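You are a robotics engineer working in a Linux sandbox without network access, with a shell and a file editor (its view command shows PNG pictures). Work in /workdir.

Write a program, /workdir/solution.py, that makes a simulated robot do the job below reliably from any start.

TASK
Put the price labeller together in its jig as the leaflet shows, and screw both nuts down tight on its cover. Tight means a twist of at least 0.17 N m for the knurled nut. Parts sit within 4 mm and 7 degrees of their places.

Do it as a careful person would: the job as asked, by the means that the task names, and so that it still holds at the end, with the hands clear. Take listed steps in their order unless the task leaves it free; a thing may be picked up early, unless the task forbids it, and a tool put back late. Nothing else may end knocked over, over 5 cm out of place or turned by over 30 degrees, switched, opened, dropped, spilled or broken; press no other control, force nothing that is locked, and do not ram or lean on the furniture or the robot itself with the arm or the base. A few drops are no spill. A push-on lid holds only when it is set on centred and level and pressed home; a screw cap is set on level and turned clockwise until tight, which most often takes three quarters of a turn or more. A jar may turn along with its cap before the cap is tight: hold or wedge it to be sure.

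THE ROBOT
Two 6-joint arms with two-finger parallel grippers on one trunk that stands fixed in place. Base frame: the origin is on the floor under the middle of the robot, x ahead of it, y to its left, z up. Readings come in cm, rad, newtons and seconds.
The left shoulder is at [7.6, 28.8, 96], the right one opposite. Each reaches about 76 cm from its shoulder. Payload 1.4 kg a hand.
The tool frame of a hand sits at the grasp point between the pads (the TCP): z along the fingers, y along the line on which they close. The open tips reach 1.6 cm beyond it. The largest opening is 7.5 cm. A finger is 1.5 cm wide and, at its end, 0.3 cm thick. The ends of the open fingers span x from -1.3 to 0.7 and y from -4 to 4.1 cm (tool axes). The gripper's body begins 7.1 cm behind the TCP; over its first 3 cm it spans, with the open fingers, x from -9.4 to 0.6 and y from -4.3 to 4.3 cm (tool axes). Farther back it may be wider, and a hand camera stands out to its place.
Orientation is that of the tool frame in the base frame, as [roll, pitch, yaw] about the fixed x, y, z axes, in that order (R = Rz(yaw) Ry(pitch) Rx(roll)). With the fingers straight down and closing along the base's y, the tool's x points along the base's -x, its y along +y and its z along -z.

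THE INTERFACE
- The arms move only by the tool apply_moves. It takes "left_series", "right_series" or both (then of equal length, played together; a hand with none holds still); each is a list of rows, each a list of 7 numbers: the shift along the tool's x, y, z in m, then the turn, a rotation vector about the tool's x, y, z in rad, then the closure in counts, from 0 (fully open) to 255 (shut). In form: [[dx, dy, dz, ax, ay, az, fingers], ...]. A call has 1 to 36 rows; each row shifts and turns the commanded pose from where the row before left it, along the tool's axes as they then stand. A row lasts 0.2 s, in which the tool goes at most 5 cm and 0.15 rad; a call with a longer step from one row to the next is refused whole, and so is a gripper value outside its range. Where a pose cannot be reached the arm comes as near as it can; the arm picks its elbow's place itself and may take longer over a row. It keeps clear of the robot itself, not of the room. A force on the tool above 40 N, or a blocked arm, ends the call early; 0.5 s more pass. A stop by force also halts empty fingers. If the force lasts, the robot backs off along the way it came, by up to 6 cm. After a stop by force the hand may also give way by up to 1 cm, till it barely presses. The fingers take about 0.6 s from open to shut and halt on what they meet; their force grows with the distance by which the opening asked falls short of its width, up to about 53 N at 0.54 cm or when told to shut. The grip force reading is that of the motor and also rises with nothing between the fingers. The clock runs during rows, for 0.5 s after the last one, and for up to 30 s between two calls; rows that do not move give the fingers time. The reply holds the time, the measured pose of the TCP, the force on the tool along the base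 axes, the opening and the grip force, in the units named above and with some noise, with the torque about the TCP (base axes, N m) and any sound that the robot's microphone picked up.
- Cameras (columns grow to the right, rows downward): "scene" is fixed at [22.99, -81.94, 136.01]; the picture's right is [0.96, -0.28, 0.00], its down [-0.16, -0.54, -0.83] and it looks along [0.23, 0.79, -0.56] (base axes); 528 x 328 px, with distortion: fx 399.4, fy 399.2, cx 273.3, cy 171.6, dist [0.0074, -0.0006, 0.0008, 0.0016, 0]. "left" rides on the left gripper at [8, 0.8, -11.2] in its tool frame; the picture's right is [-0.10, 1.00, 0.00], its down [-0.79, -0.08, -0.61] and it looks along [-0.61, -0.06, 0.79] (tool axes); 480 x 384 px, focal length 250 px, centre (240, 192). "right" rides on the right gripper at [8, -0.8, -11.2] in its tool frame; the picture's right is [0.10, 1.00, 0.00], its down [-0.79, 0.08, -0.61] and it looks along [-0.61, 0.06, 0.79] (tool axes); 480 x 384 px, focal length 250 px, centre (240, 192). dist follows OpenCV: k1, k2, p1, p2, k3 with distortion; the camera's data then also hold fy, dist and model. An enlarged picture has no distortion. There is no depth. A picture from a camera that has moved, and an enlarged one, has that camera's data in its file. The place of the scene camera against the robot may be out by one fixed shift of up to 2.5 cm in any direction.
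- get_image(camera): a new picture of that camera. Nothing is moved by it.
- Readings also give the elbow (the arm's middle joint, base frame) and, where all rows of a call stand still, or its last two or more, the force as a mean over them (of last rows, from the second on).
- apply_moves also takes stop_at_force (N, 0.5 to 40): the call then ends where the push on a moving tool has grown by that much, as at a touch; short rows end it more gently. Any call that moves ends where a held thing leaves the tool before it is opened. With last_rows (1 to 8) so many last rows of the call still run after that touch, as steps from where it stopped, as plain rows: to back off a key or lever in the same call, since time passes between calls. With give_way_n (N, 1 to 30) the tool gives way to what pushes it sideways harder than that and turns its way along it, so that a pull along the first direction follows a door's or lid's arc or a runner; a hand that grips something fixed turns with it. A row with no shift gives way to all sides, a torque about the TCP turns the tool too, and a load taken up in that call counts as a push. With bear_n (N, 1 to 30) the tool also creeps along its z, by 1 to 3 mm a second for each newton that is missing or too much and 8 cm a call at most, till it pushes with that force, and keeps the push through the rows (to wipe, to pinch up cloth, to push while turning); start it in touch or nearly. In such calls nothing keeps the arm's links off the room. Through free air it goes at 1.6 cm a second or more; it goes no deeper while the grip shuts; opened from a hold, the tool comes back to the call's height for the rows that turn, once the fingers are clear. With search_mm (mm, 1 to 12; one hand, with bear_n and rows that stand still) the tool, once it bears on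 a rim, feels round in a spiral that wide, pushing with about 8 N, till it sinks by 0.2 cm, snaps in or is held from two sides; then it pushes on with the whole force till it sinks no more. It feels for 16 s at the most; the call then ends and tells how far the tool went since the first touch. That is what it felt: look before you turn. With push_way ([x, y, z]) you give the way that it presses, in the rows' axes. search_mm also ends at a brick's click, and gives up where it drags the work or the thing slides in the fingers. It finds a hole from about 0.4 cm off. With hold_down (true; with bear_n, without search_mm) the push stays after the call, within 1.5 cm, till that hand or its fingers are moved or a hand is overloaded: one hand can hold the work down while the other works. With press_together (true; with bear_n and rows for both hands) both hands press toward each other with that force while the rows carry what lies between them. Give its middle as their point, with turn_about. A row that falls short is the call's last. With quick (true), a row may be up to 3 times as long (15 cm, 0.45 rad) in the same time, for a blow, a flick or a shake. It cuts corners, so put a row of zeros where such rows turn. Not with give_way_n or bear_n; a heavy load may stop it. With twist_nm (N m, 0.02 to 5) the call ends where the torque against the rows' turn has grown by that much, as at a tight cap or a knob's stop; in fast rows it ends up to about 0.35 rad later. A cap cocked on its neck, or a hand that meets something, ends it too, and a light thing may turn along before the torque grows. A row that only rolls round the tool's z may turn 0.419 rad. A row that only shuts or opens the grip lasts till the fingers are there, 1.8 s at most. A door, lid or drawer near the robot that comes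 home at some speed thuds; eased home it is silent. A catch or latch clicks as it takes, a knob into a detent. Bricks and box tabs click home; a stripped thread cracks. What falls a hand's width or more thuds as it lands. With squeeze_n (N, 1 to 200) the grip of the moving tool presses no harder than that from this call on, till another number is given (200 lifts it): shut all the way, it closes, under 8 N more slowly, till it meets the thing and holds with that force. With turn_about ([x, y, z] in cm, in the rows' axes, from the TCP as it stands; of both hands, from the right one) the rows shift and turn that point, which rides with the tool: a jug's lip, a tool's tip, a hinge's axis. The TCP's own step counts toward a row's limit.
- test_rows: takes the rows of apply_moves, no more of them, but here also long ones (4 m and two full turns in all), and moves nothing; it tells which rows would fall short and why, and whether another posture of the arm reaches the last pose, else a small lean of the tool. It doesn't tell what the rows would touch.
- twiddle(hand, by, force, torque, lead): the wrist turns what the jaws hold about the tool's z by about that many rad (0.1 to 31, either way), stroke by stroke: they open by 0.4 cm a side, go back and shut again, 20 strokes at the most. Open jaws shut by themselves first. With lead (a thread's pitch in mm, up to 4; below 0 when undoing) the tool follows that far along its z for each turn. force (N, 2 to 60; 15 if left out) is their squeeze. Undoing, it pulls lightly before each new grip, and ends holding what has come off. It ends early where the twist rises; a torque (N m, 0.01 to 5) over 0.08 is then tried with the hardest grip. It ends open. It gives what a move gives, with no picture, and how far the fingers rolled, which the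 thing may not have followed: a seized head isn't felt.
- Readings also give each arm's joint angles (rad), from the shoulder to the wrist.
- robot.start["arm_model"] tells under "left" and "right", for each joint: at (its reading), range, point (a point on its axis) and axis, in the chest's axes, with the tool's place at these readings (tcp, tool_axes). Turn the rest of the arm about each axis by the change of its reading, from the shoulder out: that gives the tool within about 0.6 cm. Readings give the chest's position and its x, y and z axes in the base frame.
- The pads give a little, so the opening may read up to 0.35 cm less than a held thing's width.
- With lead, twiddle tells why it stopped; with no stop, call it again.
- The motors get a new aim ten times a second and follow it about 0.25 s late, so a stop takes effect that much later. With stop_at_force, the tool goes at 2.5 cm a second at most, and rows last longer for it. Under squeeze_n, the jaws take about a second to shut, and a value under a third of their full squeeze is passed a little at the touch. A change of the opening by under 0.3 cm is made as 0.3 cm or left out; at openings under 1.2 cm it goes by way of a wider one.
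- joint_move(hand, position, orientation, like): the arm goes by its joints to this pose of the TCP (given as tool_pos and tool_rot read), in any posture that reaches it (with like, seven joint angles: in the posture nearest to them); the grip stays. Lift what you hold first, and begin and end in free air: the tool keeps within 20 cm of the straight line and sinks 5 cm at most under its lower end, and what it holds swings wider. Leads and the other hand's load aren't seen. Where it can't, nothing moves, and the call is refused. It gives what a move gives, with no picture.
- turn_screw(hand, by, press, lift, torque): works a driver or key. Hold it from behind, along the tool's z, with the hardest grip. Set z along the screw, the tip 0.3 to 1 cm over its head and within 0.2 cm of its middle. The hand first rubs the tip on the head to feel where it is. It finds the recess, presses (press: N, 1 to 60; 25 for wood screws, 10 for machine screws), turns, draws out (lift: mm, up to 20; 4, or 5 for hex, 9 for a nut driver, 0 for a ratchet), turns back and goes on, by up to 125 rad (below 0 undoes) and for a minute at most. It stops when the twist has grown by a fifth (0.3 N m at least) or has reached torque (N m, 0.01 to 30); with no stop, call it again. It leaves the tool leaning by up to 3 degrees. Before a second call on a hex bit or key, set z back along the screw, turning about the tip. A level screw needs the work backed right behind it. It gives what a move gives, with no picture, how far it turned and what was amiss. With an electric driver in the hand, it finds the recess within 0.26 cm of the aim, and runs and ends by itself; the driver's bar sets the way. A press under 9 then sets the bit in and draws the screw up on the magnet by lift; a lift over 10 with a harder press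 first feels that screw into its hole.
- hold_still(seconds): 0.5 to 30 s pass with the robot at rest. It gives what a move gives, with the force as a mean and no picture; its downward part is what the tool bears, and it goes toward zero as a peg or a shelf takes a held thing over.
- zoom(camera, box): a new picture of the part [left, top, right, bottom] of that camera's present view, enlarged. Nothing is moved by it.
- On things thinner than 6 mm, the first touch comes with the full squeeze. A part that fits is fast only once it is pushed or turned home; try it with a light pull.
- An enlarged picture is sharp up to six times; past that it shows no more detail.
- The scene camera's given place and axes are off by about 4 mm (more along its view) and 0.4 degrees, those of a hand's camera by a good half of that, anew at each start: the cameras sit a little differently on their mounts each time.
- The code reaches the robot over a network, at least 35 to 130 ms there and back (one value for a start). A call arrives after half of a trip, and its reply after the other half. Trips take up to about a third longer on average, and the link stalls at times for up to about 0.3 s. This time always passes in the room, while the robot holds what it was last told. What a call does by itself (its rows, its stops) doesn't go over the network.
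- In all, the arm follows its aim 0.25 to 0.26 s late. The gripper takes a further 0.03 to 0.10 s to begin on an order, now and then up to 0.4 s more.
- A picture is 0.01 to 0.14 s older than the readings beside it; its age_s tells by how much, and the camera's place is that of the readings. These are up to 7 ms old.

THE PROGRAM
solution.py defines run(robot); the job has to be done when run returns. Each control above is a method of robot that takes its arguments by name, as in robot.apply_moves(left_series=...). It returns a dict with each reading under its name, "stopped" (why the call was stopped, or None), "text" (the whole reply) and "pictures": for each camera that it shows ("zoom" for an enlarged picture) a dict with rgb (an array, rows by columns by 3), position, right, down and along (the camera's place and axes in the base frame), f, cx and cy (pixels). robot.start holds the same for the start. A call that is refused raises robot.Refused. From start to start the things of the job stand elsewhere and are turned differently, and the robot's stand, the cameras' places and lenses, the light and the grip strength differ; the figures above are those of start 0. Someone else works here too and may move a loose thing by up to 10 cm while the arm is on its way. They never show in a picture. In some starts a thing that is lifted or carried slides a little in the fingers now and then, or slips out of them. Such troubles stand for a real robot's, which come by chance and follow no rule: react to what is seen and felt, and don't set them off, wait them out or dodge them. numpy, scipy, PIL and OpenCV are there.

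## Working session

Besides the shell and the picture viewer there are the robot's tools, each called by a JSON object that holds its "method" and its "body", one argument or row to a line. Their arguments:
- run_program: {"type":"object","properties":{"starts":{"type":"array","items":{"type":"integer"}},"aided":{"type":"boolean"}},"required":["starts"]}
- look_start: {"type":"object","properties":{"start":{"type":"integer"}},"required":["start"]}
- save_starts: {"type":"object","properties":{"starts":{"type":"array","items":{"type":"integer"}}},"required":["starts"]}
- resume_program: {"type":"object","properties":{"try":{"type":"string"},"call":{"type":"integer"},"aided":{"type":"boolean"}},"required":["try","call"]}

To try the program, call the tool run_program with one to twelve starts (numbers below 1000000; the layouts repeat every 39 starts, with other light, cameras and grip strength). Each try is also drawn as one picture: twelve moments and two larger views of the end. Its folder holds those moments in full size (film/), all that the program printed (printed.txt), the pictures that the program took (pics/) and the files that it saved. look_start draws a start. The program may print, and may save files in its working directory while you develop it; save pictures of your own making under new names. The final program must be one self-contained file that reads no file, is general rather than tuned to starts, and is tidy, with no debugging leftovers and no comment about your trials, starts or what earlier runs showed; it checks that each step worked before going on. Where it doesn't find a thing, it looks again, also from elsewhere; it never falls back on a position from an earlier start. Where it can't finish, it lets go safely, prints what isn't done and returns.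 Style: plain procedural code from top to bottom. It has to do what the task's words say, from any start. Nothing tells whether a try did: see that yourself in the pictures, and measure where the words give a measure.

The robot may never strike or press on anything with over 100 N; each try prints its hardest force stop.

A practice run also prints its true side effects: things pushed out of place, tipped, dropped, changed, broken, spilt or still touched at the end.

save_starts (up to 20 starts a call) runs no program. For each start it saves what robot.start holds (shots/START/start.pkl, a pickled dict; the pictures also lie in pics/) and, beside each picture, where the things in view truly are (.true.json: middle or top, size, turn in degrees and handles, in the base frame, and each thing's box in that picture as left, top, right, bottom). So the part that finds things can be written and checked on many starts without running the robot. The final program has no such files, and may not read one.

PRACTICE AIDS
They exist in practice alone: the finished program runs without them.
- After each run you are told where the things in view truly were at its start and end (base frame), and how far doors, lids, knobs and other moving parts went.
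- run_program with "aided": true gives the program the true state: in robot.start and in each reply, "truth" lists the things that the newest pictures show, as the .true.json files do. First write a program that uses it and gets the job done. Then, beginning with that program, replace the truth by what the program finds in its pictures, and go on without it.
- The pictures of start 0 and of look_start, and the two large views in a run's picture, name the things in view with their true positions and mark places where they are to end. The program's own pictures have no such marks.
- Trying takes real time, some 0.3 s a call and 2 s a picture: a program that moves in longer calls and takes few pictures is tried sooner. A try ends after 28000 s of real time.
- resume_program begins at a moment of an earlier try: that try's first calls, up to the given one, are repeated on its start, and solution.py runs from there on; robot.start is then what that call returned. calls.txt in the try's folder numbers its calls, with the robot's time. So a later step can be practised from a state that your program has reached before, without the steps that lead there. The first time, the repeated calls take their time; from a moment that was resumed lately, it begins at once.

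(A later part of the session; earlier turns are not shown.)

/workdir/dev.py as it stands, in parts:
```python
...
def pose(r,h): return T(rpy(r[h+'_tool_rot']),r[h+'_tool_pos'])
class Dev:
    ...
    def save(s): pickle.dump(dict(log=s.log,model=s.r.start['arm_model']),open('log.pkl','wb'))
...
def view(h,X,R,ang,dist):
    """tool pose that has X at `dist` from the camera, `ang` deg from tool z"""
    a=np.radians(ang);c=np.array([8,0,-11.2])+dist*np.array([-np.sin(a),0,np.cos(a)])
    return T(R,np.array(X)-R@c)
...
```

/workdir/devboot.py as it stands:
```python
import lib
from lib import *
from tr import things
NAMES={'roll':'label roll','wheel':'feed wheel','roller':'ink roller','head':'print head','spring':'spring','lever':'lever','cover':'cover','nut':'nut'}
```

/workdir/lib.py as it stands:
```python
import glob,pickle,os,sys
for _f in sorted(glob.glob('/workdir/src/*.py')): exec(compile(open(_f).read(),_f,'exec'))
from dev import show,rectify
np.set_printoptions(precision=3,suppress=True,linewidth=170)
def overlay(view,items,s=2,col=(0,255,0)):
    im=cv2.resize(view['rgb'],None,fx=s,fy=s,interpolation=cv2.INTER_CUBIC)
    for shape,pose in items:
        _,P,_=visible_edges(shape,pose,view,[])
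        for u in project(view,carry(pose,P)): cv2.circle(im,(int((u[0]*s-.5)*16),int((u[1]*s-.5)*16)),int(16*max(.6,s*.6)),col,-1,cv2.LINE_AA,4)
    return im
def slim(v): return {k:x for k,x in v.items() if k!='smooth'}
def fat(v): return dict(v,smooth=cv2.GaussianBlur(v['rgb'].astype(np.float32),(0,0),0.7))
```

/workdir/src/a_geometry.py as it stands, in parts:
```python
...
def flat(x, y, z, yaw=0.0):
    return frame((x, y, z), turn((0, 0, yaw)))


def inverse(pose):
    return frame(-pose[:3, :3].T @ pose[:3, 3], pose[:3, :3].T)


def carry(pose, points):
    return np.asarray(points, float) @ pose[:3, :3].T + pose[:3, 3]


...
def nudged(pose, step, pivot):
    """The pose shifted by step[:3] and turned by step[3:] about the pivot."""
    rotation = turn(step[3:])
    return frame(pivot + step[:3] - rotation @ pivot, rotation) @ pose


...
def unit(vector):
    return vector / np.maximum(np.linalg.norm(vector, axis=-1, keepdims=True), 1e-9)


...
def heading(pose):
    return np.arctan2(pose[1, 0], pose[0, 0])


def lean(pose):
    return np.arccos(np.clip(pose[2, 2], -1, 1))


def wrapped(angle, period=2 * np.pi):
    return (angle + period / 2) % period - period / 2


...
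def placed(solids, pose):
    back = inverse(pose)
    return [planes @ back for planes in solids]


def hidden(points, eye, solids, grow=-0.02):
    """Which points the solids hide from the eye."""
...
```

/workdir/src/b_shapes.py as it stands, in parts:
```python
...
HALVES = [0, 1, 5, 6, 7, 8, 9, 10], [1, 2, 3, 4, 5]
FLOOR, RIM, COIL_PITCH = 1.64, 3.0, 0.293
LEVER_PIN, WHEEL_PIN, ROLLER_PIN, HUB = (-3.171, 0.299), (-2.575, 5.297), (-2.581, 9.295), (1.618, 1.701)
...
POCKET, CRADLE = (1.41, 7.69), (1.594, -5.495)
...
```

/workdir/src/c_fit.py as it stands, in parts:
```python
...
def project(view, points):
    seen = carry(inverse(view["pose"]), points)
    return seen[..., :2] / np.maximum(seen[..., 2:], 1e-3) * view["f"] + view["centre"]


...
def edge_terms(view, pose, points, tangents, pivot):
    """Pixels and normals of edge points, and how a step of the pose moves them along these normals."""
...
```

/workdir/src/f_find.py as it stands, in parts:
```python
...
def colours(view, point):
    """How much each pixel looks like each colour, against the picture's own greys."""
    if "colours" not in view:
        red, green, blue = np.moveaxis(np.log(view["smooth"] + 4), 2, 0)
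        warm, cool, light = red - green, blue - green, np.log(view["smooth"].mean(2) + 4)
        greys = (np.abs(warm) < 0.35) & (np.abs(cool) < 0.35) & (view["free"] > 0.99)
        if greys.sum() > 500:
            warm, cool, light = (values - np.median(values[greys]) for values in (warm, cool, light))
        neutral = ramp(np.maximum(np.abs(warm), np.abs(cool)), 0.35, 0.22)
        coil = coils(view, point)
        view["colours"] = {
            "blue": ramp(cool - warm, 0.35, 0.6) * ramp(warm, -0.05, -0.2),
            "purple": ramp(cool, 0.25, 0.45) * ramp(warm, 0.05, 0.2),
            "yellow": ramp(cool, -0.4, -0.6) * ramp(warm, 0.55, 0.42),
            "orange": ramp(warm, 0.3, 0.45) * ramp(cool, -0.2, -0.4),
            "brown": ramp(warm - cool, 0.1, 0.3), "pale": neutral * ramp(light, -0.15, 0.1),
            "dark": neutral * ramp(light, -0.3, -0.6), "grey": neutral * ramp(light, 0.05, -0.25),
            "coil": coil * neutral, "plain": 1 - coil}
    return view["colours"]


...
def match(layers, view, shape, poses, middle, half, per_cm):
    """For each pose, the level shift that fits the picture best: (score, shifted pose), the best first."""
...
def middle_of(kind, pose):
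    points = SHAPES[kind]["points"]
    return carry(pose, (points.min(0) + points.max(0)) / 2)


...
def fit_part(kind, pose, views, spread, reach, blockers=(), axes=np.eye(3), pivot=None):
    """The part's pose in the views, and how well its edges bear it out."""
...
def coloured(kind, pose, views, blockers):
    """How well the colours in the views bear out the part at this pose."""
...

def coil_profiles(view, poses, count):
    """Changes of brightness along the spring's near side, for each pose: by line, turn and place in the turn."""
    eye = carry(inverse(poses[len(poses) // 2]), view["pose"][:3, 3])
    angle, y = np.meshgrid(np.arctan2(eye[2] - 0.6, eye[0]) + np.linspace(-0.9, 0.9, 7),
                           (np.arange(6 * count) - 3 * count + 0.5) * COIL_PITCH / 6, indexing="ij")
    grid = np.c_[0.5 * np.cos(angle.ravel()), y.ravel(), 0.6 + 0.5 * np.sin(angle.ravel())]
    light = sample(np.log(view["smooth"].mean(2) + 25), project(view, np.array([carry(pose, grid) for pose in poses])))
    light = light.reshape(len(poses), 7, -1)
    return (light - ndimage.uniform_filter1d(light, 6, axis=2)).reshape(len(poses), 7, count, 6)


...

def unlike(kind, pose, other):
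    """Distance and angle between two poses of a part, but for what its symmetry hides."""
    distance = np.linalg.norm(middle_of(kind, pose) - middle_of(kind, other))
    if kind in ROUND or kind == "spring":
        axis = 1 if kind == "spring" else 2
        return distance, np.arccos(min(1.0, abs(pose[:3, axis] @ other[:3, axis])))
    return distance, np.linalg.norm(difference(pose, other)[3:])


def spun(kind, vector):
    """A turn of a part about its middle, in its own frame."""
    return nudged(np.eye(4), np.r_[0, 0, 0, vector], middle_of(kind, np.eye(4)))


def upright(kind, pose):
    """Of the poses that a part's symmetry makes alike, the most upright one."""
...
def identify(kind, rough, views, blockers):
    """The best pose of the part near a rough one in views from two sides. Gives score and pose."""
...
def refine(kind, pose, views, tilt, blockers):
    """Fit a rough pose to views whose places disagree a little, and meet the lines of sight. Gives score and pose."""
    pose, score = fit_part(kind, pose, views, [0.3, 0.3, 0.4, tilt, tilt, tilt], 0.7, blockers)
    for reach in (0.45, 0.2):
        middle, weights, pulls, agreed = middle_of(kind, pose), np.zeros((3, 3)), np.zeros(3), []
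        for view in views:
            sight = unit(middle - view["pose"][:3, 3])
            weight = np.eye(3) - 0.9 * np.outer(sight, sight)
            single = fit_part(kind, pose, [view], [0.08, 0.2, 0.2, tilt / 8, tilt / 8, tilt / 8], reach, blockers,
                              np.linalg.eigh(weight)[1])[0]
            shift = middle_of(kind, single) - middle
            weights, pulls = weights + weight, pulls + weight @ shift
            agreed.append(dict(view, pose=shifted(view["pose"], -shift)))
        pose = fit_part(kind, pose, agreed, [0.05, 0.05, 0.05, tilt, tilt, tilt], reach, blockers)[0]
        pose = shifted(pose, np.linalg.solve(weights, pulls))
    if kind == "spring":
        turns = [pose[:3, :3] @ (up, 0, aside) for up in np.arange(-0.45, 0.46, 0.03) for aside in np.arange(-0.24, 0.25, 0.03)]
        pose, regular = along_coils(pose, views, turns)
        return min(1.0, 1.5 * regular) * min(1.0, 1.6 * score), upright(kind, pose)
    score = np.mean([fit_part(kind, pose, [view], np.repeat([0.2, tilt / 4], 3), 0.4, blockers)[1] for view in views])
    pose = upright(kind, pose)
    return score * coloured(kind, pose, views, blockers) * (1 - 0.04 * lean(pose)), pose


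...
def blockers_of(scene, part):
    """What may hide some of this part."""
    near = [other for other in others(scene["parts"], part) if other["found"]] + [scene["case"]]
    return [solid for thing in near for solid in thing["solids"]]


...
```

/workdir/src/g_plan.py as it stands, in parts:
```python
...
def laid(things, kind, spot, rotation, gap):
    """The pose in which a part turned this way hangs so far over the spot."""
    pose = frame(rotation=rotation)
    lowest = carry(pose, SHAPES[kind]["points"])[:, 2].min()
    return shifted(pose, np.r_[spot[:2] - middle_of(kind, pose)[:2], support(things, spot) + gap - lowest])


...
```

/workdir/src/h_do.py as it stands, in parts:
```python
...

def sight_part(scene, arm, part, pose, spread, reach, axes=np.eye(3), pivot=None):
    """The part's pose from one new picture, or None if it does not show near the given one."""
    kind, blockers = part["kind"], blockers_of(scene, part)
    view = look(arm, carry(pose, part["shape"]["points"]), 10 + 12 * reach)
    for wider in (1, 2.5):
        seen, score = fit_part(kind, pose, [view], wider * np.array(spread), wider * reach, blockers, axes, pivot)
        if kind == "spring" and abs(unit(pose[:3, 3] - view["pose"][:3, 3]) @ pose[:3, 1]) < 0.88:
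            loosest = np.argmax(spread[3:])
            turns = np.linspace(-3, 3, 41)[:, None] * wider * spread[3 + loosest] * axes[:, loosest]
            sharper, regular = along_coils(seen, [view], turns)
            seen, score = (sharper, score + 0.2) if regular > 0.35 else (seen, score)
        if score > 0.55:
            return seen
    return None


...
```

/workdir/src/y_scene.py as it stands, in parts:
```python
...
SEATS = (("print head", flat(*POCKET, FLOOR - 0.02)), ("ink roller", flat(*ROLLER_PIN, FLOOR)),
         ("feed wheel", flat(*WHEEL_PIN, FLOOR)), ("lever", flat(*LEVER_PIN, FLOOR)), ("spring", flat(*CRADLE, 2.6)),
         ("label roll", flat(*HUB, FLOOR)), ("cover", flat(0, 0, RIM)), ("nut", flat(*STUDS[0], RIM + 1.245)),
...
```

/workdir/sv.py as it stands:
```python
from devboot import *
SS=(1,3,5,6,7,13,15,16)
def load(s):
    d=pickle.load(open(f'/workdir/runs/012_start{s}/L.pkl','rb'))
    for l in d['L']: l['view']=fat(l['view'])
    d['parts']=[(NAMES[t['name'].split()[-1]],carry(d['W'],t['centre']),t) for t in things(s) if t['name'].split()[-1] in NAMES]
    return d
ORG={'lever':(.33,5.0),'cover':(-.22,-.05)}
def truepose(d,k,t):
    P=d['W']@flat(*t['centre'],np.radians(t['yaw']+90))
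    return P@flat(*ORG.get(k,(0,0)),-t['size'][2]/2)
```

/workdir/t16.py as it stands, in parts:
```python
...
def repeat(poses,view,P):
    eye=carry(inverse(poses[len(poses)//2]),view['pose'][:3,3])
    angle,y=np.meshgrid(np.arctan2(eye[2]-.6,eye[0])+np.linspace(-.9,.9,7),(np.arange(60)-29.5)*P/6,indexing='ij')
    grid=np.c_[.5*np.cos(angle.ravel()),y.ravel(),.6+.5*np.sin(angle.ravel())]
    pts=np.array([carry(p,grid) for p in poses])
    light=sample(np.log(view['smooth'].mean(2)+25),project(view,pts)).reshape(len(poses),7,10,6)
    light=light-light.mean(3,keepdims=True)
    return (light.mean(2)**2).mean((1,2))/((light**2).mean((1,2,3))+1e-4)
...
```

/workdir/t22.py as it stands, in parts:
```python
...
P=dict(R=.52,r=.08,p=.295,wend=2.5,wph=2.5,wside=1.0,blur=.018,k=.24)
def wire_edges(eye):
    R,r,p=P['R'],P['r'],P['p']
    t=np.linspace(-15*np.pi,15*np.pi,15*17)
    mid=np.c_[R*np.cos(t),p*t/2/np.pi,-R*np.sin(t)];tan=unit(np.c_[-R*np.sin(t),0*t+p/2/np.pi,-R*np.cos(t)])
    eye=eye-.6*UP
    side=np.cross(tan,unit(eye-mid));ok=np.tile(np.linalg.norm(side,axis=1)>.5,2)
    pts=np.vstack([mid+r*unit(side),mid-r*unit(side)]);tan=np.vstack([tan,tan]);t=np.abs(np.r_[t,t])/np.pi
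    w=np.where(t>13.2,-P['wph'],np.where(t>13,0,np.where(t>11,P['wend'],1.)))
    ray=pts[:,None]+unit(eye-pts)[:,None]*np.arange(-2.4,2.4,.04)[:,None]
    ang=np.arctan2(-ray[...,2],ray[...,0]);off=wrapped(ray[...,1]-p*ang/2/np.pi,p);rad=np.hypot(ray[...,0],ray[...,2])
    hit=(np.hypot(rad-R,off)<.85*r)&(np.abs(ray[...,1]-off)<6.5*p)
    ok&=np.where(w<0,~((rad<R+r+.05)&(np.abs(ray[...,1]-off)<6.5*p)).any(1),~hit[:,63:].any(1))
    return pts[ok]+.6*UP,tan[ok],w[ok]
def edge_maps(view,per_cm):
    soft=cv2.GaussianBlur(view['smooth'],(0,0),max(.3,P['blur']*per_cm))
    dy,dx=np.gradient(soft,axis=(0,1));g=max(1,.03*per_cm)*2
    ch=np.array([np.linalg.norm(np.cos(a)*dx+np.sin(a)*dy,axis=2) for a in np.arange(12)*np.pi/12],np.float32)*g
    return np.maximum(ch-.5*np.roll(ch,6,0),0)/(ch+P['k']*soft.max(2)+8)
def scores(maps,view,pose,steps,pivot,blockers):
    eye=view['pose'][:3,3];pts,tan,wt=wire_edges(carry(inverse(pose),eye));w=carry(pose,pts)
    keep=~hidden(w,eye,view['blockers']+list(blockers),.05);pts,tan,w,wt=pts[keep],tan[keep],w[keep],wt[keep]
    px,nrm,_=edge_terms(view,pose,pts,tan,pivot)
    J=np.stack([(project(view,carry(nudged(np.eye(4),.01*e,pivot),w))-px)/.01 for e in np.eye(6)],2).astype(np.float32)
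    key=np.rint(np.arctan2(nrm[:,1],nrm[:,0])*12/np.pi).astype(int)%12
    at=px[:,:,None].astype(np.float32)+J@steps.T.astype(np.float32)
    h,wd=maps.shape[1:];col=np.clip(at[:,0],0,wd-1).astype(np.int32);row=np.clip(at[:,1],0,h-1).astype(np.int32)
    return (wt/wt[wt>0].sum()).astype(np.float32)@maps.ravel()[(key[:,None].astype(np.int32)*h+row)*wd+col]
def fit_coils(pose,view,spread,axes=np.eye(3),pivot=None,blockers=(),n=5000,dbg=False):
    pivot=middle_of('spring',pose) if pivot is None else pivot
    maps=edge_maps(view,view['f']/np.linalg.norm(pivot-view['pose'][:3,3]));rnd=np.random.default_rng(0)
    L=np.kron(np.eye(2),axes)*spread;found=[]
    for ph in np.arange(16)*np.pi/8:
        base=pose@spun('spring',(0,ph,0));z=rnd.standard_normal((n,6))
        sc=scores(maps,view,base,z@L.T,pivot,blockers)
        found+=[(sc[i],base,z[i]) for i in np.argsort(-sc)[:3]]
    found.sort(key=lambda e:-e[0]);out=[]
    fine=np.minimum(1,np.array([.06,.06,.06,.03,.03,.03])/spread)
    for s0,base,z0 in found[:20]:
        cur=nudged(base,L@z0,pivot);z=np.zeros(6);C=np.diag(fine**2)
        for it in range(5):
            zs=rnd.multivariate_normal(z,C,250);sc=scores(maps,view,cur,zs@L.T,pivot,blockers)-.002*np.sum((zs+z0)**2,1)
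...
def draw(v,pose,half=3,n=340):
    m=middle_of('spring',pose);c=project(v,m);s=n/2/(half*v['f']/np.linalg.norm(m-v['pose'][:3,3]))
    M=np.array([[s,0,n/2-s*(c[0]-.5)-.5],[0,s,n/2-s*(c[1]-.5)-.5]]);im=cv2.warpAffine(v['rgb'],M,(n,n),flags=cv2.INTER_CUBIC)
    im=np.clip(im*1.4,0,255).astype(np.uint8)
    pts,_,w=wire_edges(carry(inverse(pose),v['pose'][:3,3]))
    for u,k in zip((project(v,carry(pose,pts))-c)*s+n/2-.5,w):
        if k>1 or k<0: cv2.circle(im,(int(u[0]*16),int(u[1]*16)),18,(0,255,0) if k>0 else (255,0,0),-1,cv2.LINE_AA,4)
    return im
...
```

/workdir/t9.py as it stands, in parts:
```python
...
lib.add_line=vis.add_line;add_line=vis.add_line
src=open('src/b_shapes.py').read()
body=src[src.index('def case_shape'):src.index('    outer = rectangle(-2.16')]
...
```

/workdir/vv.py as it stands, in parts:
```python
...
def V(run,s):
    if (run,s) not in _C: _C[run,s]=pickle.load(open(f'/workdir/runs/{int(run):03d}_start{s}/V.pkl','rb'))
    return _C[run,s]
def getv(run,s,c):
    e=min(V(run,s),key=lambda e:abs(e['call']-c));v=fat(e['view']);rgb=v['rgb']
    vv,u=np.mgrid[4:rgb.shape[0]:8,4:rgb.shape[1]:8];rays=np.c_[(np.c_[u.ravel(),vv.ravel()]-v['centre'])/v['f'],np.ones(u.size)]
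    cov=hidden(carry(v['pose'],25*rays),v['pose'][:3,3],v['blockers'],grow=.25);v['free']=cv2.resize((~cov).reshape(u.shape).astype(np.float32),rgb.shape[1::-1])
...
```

```bash
cd /workdir; export OMP_NUM_THREADS=1 OPENBLAS_NUM_THREADS=1; cp -r src /tmp/src_014; python - <<'E'
s=open('src/f_find.py').read()
a=s.index('def coil_profiles');b=s.index('def unlike')
s=s[:a]+'''def wire_edges(eye):
    """The contour of the spring's wire that the eye sees, with weights: the end turns count more, and one more turn
    at either end counts against."""
    radius, wire, eye = 0.52, 0.08, eye - 0.6 * UP
    angle = np.linspace(-15 * np.pi, 15 * np.pi, 255)
    rise = COIL_PITCH / (2 * np.pi)
    middles = np.c_[radius * np.cos(angle), rise * angle, -radius * np.sin(angle)]
    tangents = unit(np.c_[-radius * np.sin(angle), rise + 0 * angle, -radius * np.cos(angle)])
    sides = np.cross(tangents, unit(eye - middles))
    points = np.vstack([middles + wire * unit(sides), middles - wire * unit(sides)])
    weights = np.tile(np.array([1, 2.5, 0, -2.5])[np.searchsorted((11, 13, 13.2), np.abs(angle) / np.pi)], 2)
    steps = np.arange(-2.4, 2.4, 0.04)
    x, y, z = np.moveaxis(points[:, None] + unit(eye - points)[:, None] * steps[:, None], 2, 0)
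    off, out = wrapped(y - rise * np.arctan2(-z, x), COIL_PITCH), np.hypot(x, z) - radius
    within = np.abs(y - off) < 6.5 * COIL_PITCH
    covered = np.where(weights < 0, (within & (out < wire + 0.05)).any(1),
                       (within & (np.hypot(out, off) < 0.85 * wire) & (steps > 0.1)).any(1))
    keep = ~covered & np.tile(np.linalg.norm(sides, axis=1) > 0.5, 2)
    return points[keep] + 0.6 * UP, np.tile(tangents, (2, 1))[keep], weights[keep]


def edge_maps(view, per_cm):
    """How strong the picture's edges are, across each of twelve directions."""
    soft = cv2.GaussianBlur(view["smooth"], (0, 0), max(0.3, 0.018 * per_cm))
    down, across = np.gradient(soft, axis=(0, 1))
    change = np.array([np.linalg.norm(np.cos(angle) * across + np.sin(angle) * down, axis=2)
                       for angle in np.arange(12) * np.pi / 12], np.float32) * max(2, 0.06 * per_cm)
    return np.maximum(change - 0.5 * np.roll(change, 6, axis=0), 0) / (change + 0.24 * soft.max(2) + 8)


def wire_terms(view, pose, pivot, blockers):
    """Pixels, directions and weights of the wire's contour, and how steps of the pose move the pixels."""
    eye = view["pose"][:3, 3]
    points, tangents, weights = wire_edges(carry(inverse(pose), eye))
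    weights = weights * ~hidden(carry(pose, points), eye, view["blockers"] + list(blockers), 0.05)
    pixels, normals, _ = edge_terms(view, pose, points, tangents, pivot)
    moves = np.dstack([project(view, carry(nudged(pose, 0.01 * step, pivot), points)) - pixels for step in np.eye(6)])
    return (pixels, np.rint(np.arctan2(normals[:, 1], normals[:, 0]) * 12 / np.pi).astype(int) % 12,
            weights / max(60, weights[weights > 0].sum()), moves / 0.01)


def wire_scores(maps, terms, steps):
    pixels, directions, weights, moves = terms
    at = (pixels[..., None] + moves @ steps.T).astype(int)
    return weights @ maps[directions[:, None], at[:, 1].clip(0, maps.shape[1] - 1), at[:, 0].clip(0, maps.shape[2] - 1)]


def fit_coils(pose, view, spread, blockers, axes, pivot):
    """Lay the spring's wire on the picture by a random search, for each way in which it may be rolled."""
    maps = edge_maps(view, view["f"] / np.linalg.norm(pivot - view["pose"][:3, 3]))
    random, scale, starts, found = np.random.default_rng(0), (np.kron(np.eye(2), axes) * spread).T, [], []
    for roll in np.arange(16) * np.pi / 8:
        rolled = pose @ spun("spring", (0, roll, 0))
        steps = random.standard_normal((6000, 6)) * random.choice((0.6, 1, 1.5, 2.5), (6000, 1))
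        scores = wire_scores(maps, wire_terms(view, rolled, pivot, blockers), steps @ scale)
        starts += [(scores[k], rolled, steps[k]) for k in np.argsort(-scores)[:3]]
    for _, rolled, first in sorted(starts, key=lambda start: -start[0])[:24]:
        start = nudged(rolled, first @ scale, pivot)
        terms = wire_terms(view, start, pivot, blockers)
        mean, variance = np.zeros(6), np.diag(np.minimum(1, np.repeat([0.06, 0.03], 3) / spread) ** 2)
        for _ in range(6):
            steps = random.multivariate_normal(mean, variance, 250)
            scores = wire_scores(maps, terms, steps @ scale) - 0.008 * np.log1p((steps + first) ** 2).sum(1)
            best = steps[np.argsort(-scores)[:20]]
            mean, variance = best.mean(0), 1.3 * np.cov(best.T) + 0.03 * variance
        found.append((np.sort(scores)[-10:].mean(), nudged(start, mean @ scale, pivot)))
    score, best = max(found, key=lambda entry: entry[0])
    slant = np.cross(pose[:3, 1], best[:3, 1])
    middle = middle_of("spring", pose)
    return nudged(pose, np.r_[middle_of("spring", best) - middle, slant], middle), min(1.0, 1.7 * score)


def sight_weights(view, point):
    """A view tells far better where a point is across its line of sight than along it."""
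    sight = unit(point - view["pose"][:3, 3])
    return np.eye(3) - 0.9 * np.outer(sight, sight)


def refine_spring(pose, views, blockers):
    """Fit the wire in each view, and meet the lines of sight to both ends. Gives score and pose."""
    middle = middle_of("spring", pose)
    fits = [fit_coils(pose, view, np.array([0.1, 0.15, 0.15, 0.08, 0.001, 0.04]), blockers,
                      upright("spring", pose)[:3, :3], middle) for view in views]
    weights = [sight_weights(view, middle) for view in views]
    ends = [np.linalg.solve(sum(weights), sum(weight @ carry(fit[0], (0, y, 0.6)) for weight, fit in zip(weights, fits)))
            for y in (-2, 2)]
    step = np.r_[(ends[0] + ends[1]) / 2 - middle, np.cross(pose[:3, 1], unit(ends[1] - ends[0]))]
    return np.mean([fit[1] for fit in fits]), upright("spring", nudged(pose, step, middle))


'''+s[b:]
s=s.replace('''            sight = unit(middle - view["pose"][:3, 3])
            weight = np.eye(3) - 0.9 * np.outer(sight, sight)
''','''            weight = sight_weights(view, middle)
''')
a=s.index('''        turns = [pose[:3, :3] @ (up''');b=s.index('''    score = np.mean([fit_part(kind, pose, [view], np.repeat([0.2''')
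s=s[:a]+'''        return refine_spring(pose, views, blockers)
'''+s[b:]
open('src/f_find.py','w').write(s)
s=open('src/b_shapes.py').read().replace('1.64, 3.0, 0.293','1.64, 3.0, 0.295');open('src/b_shapes.py','w').write(s)
E
cat > t23.py <<'E'
from sv import *
import time
for s in map(int,sys.argv[1:]):
    d=load(s);out=[];L=[l for l in d['L'] if 'true' in l];fp=[]
    for k,c,t in d['parts']:
        vs=[l['view'] for l in L if l['true']['centre']==t['centre']];t0=time.time()
        if k!='spring' and k not in('lever','print head','label roll'): continue
        sc,p=identify('spring',laid([],'spring',c+(.5,-.5,0),np.eye(3),.4),vs,[])
        if k!='spring': fp.append(f'{k} {sc:.2f}');continue
        e=(middle_of(k,p)-c)*10
        out.append(f"{sc:.2f} ({e[0]:.1f},{e[1]:.1f},{e[2]:.1f}) y{np.degrees(wrapped(heading(p)-heading(d['W'])-np.radians(t['yaw']+90),np.pi)):.0f} T{np.degrees(lean(p)):.0f}/{t['tilt']} {time.time()-t0:.0f}s")
    print(s,out,fp,flush=True)
E
(python t23.py 1 3 5 6 & python t23.py 7 13 15 16; wait)
```

```text
1 ['0.77 (-0.2,-0.3,-0.2) y0 T1/0 7s'] ['label roll 0.25', 'print head 0.53', 'lever 0.19']
7 ['0.78 (1.6,-0.5,-0.9) y-0 T0/0 8s'] ['label roll 0.18', 'print head 0.39', 'lever 0.14']
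3 ['0.83 (1.5,0.8,-1.1) y-0 T2/0 7s'] ['label roll 0.28', 'print head 0.30', 'lever 0.13']
13 ['0.78 (1.5,-0.7,0.1) y-0 T14/13 7s'] ['label roll 0.22', 'print head 0.43', 'lever 0.08']
15 ['0.75 (1.3,-0.2,-0.5) y0 T1/86 7s'] ['label roll 0.20', 'print head 0.36', 'lever 0.05']
5 ['0.74 (2.6,-0.5,-3.2) y1 T20/19 7s'] ['label roll 0.33', 'print head 0.45', 'lever 0.21']
16 ['0.86 (3.5,2.9,-2.2) y0 T0/0 7s'] ['label roll 0.12', 'print head 0.42', 'lever 0.02']
6 ['0.80 (-0.5,2.1,-0.3) y-0 T1/159 7s'] ['label roll 0.21', 'print head 0.31', 'lever 0.11']
```

```bash
cd /workdir; export OMP_NUM_THREADS=1 OPENBLAS_NUM_THREADS=1; cat > t24.py <<'E'
from vv import *
import re
def pairs(run,s,kind):
    sc=pickle.load(open(f'runs/{run:03d}_start{s}/scene_0.pkl','rb'));jig=sc['jig']
    for l in open(f'runs/{run:03d}_start{s}/log.txt'):
        m=re.match(r'\[(\d+)\]\s+identify '+kind+r' (.*)',l)
        if m:
            c=int(m[1]);A=V(run,s);i=[k for k,e in enumerate(A) if e['call']==c]
            if not i or not A[i[0]]['fits'] or A[i[0]]['fits'][0][0]!='case': continue
            i=i[0];vs=[]
            for j in (i-3,i-1):
                e,v=getv(run,s,A[j]['call']);v['pose']=jig@inverse(A[j+1]['fits'][0][1])@v['pose'];vs.append(v)
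            t=[(x['centre'],x['tilt']) for x in A[i-1]['truth'] if kind.split()[-1] in x['name']]
            yield c,jig,vs,m[2],t
if __name__=='__main__':
  kind=sys.argv[1];seat=dict(SEATS)[kind];ims=[]
  for s in map(int,sys.argv[2:]):
    for n,(c,jig,vs,old,t) in enumerate(pairs(14,s,kind)):
        if n>3: break
        sc,p=identify(kind,jig@seat,vs,placed(CASE['solids'],jig));q=inverse(jig)@p
        bl=placed(CASE['solids'],jig)
        print(s,c,'old',old,'| new',f'{sc:.2f}',middle_of(kind,q),f'y{np.degrees(heading(q)):.0f} T{np.degrees(lean(q)):.1f}',t,'col',coloured(kind,p,vs,bl),flush=True)
        if n==0: ims+=[overlay(v,[(SHAPES[kind],p)],.7) for v in vs]
  if ims: Image.fromarray(np.hstack(ims[:4])).save('/tmp/a.png')
E
(python t24.py spring 0 3 8 > /tmp/o1 & python t24.py "print head" 4 8 0 3 > /tmp/o2; wait); cat /tmp/o1 /tmp/o2; python t24.py "print head" 4 8 >/dev/null
```

```text
0 323 old 0.93 (1.3,-5.6,3.6) y176 T1 | new 0.92 [ 1.721 -5.458  3.03 ] y-1 T1.5 [([57.5, -14.6, 77.3], 0)] col 1.0
0 382 old 1.00 (1.3,-5.6,3.7) y174 T12 | new 0.84 [ 1.425 -5.641  3.599] y-7 T11.5 [([57.4, -14.6, 77.7], 12)] col 1.0
0 453 old 1.00 (1.6,-5.5,3.2) y172 T10 | new 0.86 [ 1.372 -5.712  3.61 ] y-9 T11.9 [([57.3, -14.7, 77.7], 12)] col 1.0
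0 471 old 0.90 (1.4,-5.6,3.5) y173 T13 | new 0.86 [ 1.623 -5.238  3.115] y172 T10.9 [([57.2, -14.7, 77.7], 12)] col 1.0
3 325 old 0.78 (1.6,-5.5,3.3) y179 T1 | new 0.90 [ 1.687 -5.446  3.036] y-0 T0.9 [([52.5, -9.5, 77.3], 22)] col 1.0
8 334 old 0.95 (1.8,-5.6,2.8) y-177 T1 | new 0.81 [ 1.651 -5.507  3.044] y1 T1.7 [([47.6, -14.6, 77.3], 78)] col 1.0
8 362 old 0.82 (1.8,-5.5,2.7) y-177 T0 | new 0.81 [ 1.725 -5.522  3.059] y1 T1.5 [([47.6, -14.6, 77.3], 90)] col 1.0
8 394 old 0.92 (1.8,-5.6,2.7) y3 T0 | new 0.83 [ 1.642 -5.577  3.048] y0 T1.4 [([47.5, -14.7, 77.3], 78)] col 1.0
8 412 old 0.29 (1.4,-7.4,8.0) y1 T25 | new 0.85 [ 1.725 -5.483  2.884] y-180 T2.7 [([47.6, -14.6, 77.3], 87)] col 1.0
4 198 old 0.49 (1.5,7.7,2.8) y-1 T2 | new 0.50 [1.476 7.685 2.755] y-1 T2.1 [([42.4, 8.7, 76.8], 0)] col 0.6290041
4 206 old 0.33 (1.5,7.7,2.8) y-1 T2 | new 0.33 [1.476 7.685 2.756] y-1 T1.9 [([42.4, 8.7, 76.8], 0)] col 0.40754667
4 218 old 0.40 (1.5,13.2,1.0) y175 T85 | new 0.87 [1.483 7.621 2.682] y-0 T3.3 [([42.4, 8.7, 76.8], 0)] col 1.0
4 226 old 0.27 (1.5,7.7,2.7) y-1 T2 | new 0.25 [1.506 7.542 1.916] y180 T178.6 [([42.4, 8.7, 76.8], 0)] col 0.34551606
8 190 old 0.86 (1.4,7.7,2.7) y-0 T1 | new 0.86 [1.438 7.743 2.741] y-0 T1.1 [([47.5, -1.3, 76.8], 0)] col 1.0
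0 200 old 0.82 (1.4,7.6,2.7) y-1 T1 | new 0.82 [1.445 7.646 2.74 ] y-1 T1.4 [([57.5, -1.4, 76.8], 0)] col 1.0
3 190 old 0.79 (1.5,7.7,2.8) y-0 T1 | new 0.79 [1.452 7.746 2.765] y-0 T1.5 [([52.5, 3.8, 76.8], 0)] col 1.0
```

View /tmp/a.png

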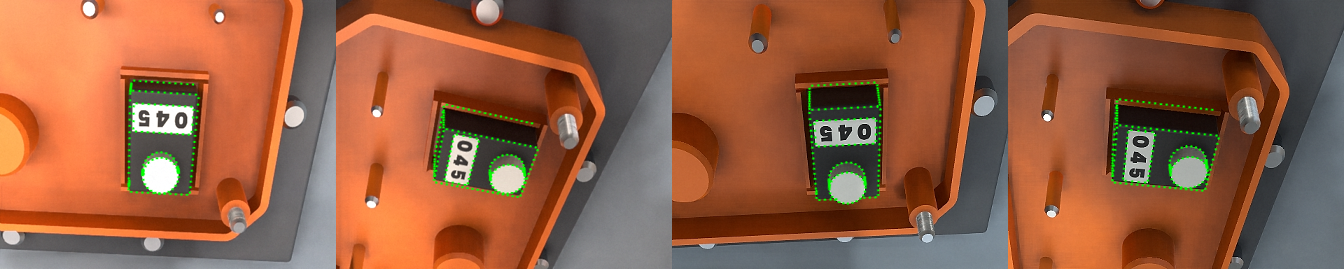

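```bash
cd /workdir; export OMP_NUM_THREADS=1 OPENBLAS_NUM_THREADS=1; python - <<'E'
s=open('src/f_find.py').read()
s=s.replace('''        greys = (np.abs(warm) < 0.35) & (np.abs(cool) < 0.35) & (view["free"] > 0.99)
        if greys.sum() > 500:
            warm, cool, light = (values - np.median(values[greys]) for values in (warm, cool, light))
''','''        free = view["free"] >= min(0.99, view["free"].max())
        greys = (np.abs(warm) < 0.35) & (np.abs(cool) < 0.35) & free
        light = light - np.median(light[free])
        if greys.sum() > 500:
            warm, cool = warm - np.median(warm[greys]), cool - np.median(cool[greys])
''')
open('src/f_find.py','w').write(s)
E
cat > t25.py <<'E'
from t24 import *
import lib,t22
ims=[]
for s,cs in((0,(323,)),(3,(325,)),(8,(334,362,394))):
    for c,jig,vs,old,t in pairs(14,s,'spring'):
        if c not in cs: continue
        true=jig@flat(1.6,-5.55,2.68);m=middle_of('spring',true)
        for v in vs:
            p,sc=fit_coils(true,v,np.array([.1,.15,.15,.08,.001,.04]),placed(CASE['solids'],jig),np.eye(3),m)
            d=middle_of('spring',p)-m;si=unit(m-v['pose'][:3,3]);side=unit(np.cross(si,UP));up=np.cross(side,si)
            print(s,c,f'{sc:.2f} sight',si,'along %.2f up %.2f side %.2f'%(d@si,d@up,d@side),f'T{np.degrees(np.arcsin(p[2,1])):.1f}')
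            im=t22.draw(v,p,2.4)
            ims.append(im)
Image.fromarray(np.vstack([np.hstack(ims[:4]),np.hstack(ims[4:8])])).save('/tmp/a.png')
E
python t25.py
```

```text
0 323 0.88 sight [ 0.264  0.513 -0.817] along 0.08 up -0.04 side 0.02 T-0.9
0 323 0.90 sight [ 0.554 -0.182 -0.813] along 0.06 up -0.07 side 0.04 T1.4
3 325 0.88 sight [ 0.147  0.433 -0.889] along 0.08 up -0.01 side -0.03 T-0.7
3 325 0.89 sight [ 0.568 -0.108 -0.816] along 0.37 up 0.00 side -0.03 T-0.8
8 334 0.83 sight [ 0.094  0.247 -0.964] along 0.12 up -0.04 side -0.02 T0.2
8 334 0.75 sight [ 0.556 -0.173 -0.813] along 0.02 up -0.02 side 0.04 T0.7
8 362 0.81 sight [ 0.092  0.245 -0.965] along 0.39 up 0.04 side -0.03 T-0.1
8 362 0.72 sight [ 0.55  -0.178 -0.816] along 0.08 up -0.01 side 0.04 T0.6
8 394 0.89 sight [ 0.098  0.245 -0.965] along 0.22 up -0.08 side -0.00 T-0.1
8 394 0.76 sight [ 0.56  -0.183 -0.808] along 0.05 up -0.01 side 0.11 T0.4
```

View /tmp/a.png

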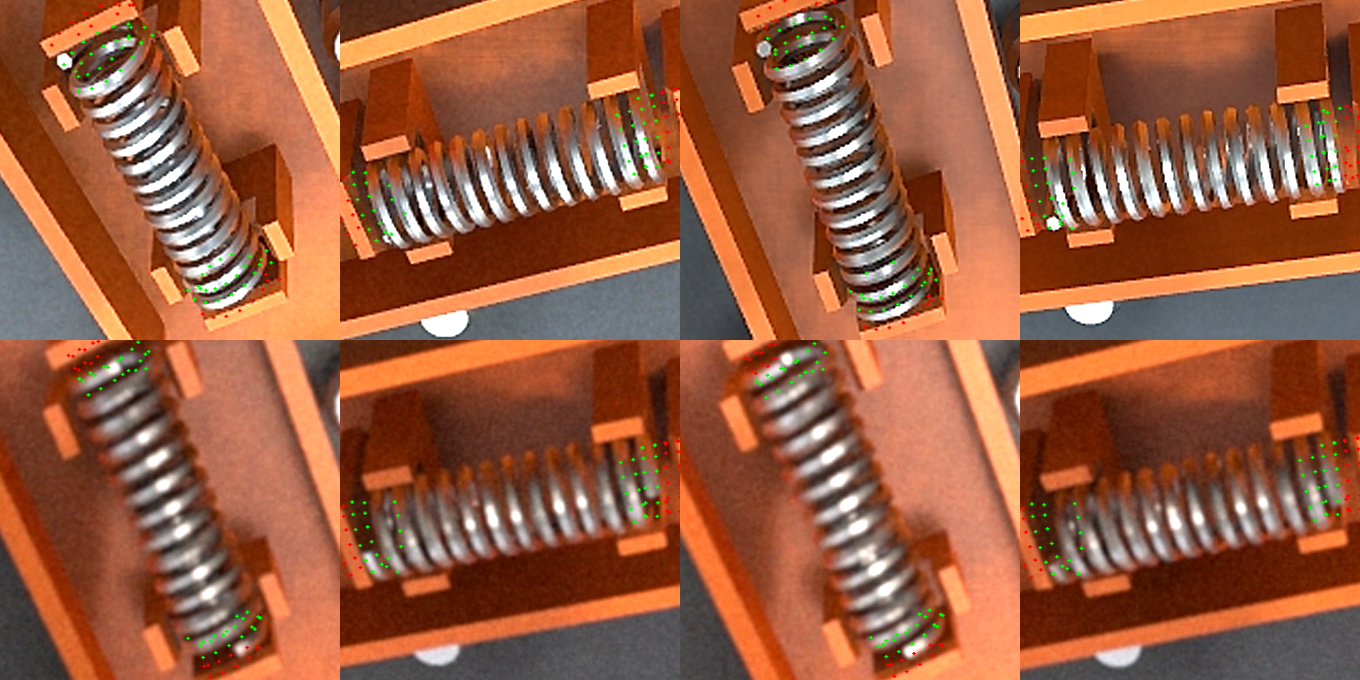

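```bash
cd /workdir; export OMP_NUM_THREADS=1 OPENBLAS_NUM_THREADS=1; python - <<'E'
def sub(f,a,b,n=1):
    s=open('src/'+f).read();assert s.count(a)>=1,(f,a);open('src/'+f,'w').write(s.replace(a,b) if n==0 else s.replace(a,b,n))
sub('b_shapes.py','1.64, 3.0, 0.295','1.64, 3.0, 0.293')
sub('f_find.py','''def sight_weights(view, point):
    """A view tells far better where a point is across its line of sight than along it."""
    sight = unit(point - view["pose"][:3, 3])
    return np.eye(3) - 0.9 * np.outer(sight, sight)''','''def sight_weights(view, point, along=0.1):
    """A view tells far better where a point is across its line of sight than along it."""
    sight = unit(point - view["pose"][:3, 3])
    return np.eye(3) - (1 - along) * np.outer(sight, sight)''')
sub('f_find.py','weights = [sight_weights(view, middle) for view in views]','weights = [sight_weights(view, middle, 0.05) for view in views]')
s=open('src/h_do.py').read()
a=s.index('''        seen, score = fit_part(kind, pose, [view], wider''');b=s.index('''        if score > 0.55:''')
s=s[:a]+'''        seen, score = fit_part(kind, pose, [view], wider * np.array(spread), wider * reach, blockers, axes, pivot)
        if kind == "spring":
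            start = pose if arm["load"] is part else seen
            seen, score = fit_coils(start, view, wider * np.minimum(spread, 0.15), blockers, axes, pivot)
'''+s[b:]
s=s.replace('''def sight_part(scene, arm, part, pose, spread, reach, axes=np.eye(3), pivot=None):
    """The part's pose from one new picture, or None if it does not show near the given one."""
    kind, blockers = part["kind"], blockers_of(scene, part)
''','''def sight_part(scene, arm, part, pose, spread, reach, axes=np.eye(3), pivot=None):
    """The part's pose from one new picture, or None if it does not show near the given one."""
    kind, blockers = part["kind"], blockers_of(scene, part)
    pivot = middle_of(kind, pose) if pivot is None else pivot
''')
open('src/h_do.py','w').write(s)
sub('y_scene.py','flat(*CRADLE, 2.6)','flat(*CRADLE, 2.65)')
E
cat > t26.py <<'E'
from vv import *
for s,cs in((3,(290,293,296,299,306,309,312)),(0,(301,304,307,310)),(0,(332,335,338,341,348,351,354)),(8,(312,315,318,321)),(8,(343,346,349))):
    e,v=getv(14,s,cs[0]);held=h0=inverse(e['tool'])@e['fits'][0][3]
    for c in cs:
        e,v=getv(14,s,c);T=e['tool'];p0=T@h0
        p,sc=fit_coils(T@held,v,np.array([.15,.05,.15,.015,.08,.015]),[],T[:3,:3],carry(T,(.1,0,1.2)));held=inverse(T)@p
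        d=T[:3,:3].T@(middle_of('spring',p)-middle_of('spring',p0));a=T[:3,:3].T@np.cross(p0[:3,1],p[:3,1])
        print(s,c,f'{sc:.2f}',(d*10).round(1),np.degrees(a).round(1))
E
(python t26.py > /tmp/o1 & python t24.py spring 0 3 8 > /tmp/o2; wait); cat /tmp/o1 /tmp/o2;  python t24.py "print head" 4 | cut -c1-150
```

```text
3 290 0.82 [-0.6 -0.2  1.9] [-0.5 -1.1 -1.3]
3 293 0.91 [-0.6 -0.1  2.1] [-0.4 -1.3 -1.1]
3 296 0.87 [-0.4 -0.1  1.7] [-0.5 -1.  -1.3]
3 299 0.87 [-0.7 -0.1  2. ] [-0.4 -1.4 -1. ]
3 306 0.82 [-1.2  0.1  2.3] [-0.5 13.4 -1.3]
3 309 0.85 [-1.4 -0.   2.7] [-0.5 13.5 -1.2]
3 312 0.82 [-0.8 -0.2  2.4] [-0.3 13.1 -0.8]
0 301 0.88 [-1.8  0.1 -0.5] [-0.1 -1.3 -0.3]
0 304 0.87 [-1.7  0.1 -0.2] [ 0.  -1.7  0. ]
0 307 0.88 [-1.7  0.2 -0.4] [ 0.  -1.2  0.2]
0 310 0.87 [-1.5  0.1 -0.3] [ 0.1 -0.3  0.3]
0 332 0.85 [-0.9  0.   1.5] [ 0.1 -0.9  0.3]
0 335 0.88 [-0.9  0.1  1.9] [ 0.1 -1.4  0.4]
0 338 0.87 [-0.8  0.1  1.8] [ 0.1 -1.4  0.6]
0 341 0.87 [-0.9  0.1  2. ] [ 0.1 -1.6  0.5]
0 348 0.90 [-1.3  0.1  2.5] [ 0.1 -1.6  0.6]
0 351 0.86 [-1.1  0.2  2.7] [ 0.1 -1.8  0.4]
0 354 0.86 [-0.9  0.2  2.7] [-0.  -1.4 -0.1]
8 312 0.75 [-1.8 -0.   0.6] [ 0.  -0.5  0.2]
8 315 0.80 [-1.6 -0.1  0.6] [ 0.1 -0.6  0.2]
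8 318 0.79 [-1.8 -0.   1. ] [-0.  -0.7 -0.1]
8 321 0.77 [-2.   0.1  1. ] [-0.1 -1.  -0.4]
8 343 0.71 [-6.2  0.3 -0.4] [0.1 2.3 0.5]
8 346 0.78 [-6.1  0.4 -1.2] [-0.   0.2 -0. ]
8 349 0.72 [-6.8  0.5 -1.4] [ 0.3 -0.6  1.2]
0 323 old 0.93 (1.3,-5.6,3.6) y176 T1 | new 0.91 [ 1.675 -5.578  3.155] y0 T1.5 [([57.5, -14.6, 77.3], 0)] col 1.0
0 382 old 1.00 (1.3,-5.6,3.7) y174 T12 | new 0.83 [ 1.433 -5.647  3.675] y-6 T12.1 [([57.4, -14.6, 77.7], 12)] col 1.0
0 453 old 1.00 (1.6,-5.5,3.2) y172 T10 | new 0.85 [ 1.364 -5.703  3.649] y-9 T11.7 [([57.3, -14.7, 77.7], 12)] col 1.0
0 471 old 0.90 (1.4,-5.6,3.5) y173 T13 | new 0.81 [ 1.446 -5.574  3.446] y-8 T9.0 [([57.2, -14.7, 77.7], 12)] col 1.0
3 325 old 0.78 (1.6,-5.5,3.3) y179 T1 | new 0.93 [ 1.644 -5.459  3.159] y1 T1.1 [([52.5, -9.5, 77.3], 22)] col 1.0
8 334 old 0.95 (1.8,-5.6,2.8) y-177 T1 | new 0.81 [ 1.681 -5.406  2.974] y1 T0.0 [([47.6, -14.6, 77.3], 78)] col 1.0
8 362 old 0.82 (1.8,-5.5,2.7) y-177 T0 | new 0.79 [ 1.719 -5.375  2.982] y1 T1.4 [([47.6, -14.6, 77.3], 90)] col 1.0
8 394 old 0.92 (1.8,-5.6,2.7) y3 T0 | new 0.80 [ 1.638 -5.574  3.118] y0 T0.3 [([47.5, -14.7, 77.3], 78)] col 1.0
8 412 old 0.29 (1.4,-7.4,8.0) y1 T25 | new 0.80 [ 1.624 -5.055  3.293] y-1 T0.2 [([47.6, -14.6, 77.3], 87)] col 1.0
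4 198 old 0.49 (1.5,7.7,2.8) y-1 T2 | new 0.79 [1.476 7.685 2.755] y-1 T2.1 [([42.4, 8.7, 76.8], 0)] col 1.0
4 206 old 0.33 (1.5,7.7,2.8) y-1 T2 | new 0.81 [1.476 7.685 2.756] y-1 T1.9 [([42.4, 8.7, 76.8], 0)] col 1.0
4 218 old 0.40 (1.5,13.2,1.0) y175 T85 | new 0.87 [1.483 7.621 2.682] y-0 T3.3 [([42.4, 8.7, 76.8], 0)] col 1.0
4 226 old 0.27 (1.5,7.7,2.7) y-1 T2 | new 0.68 [1.48  7.684 2.755] y-1 T1.9 [([42.4, 8.7, 76.8], 0)] col 0.8430832
```

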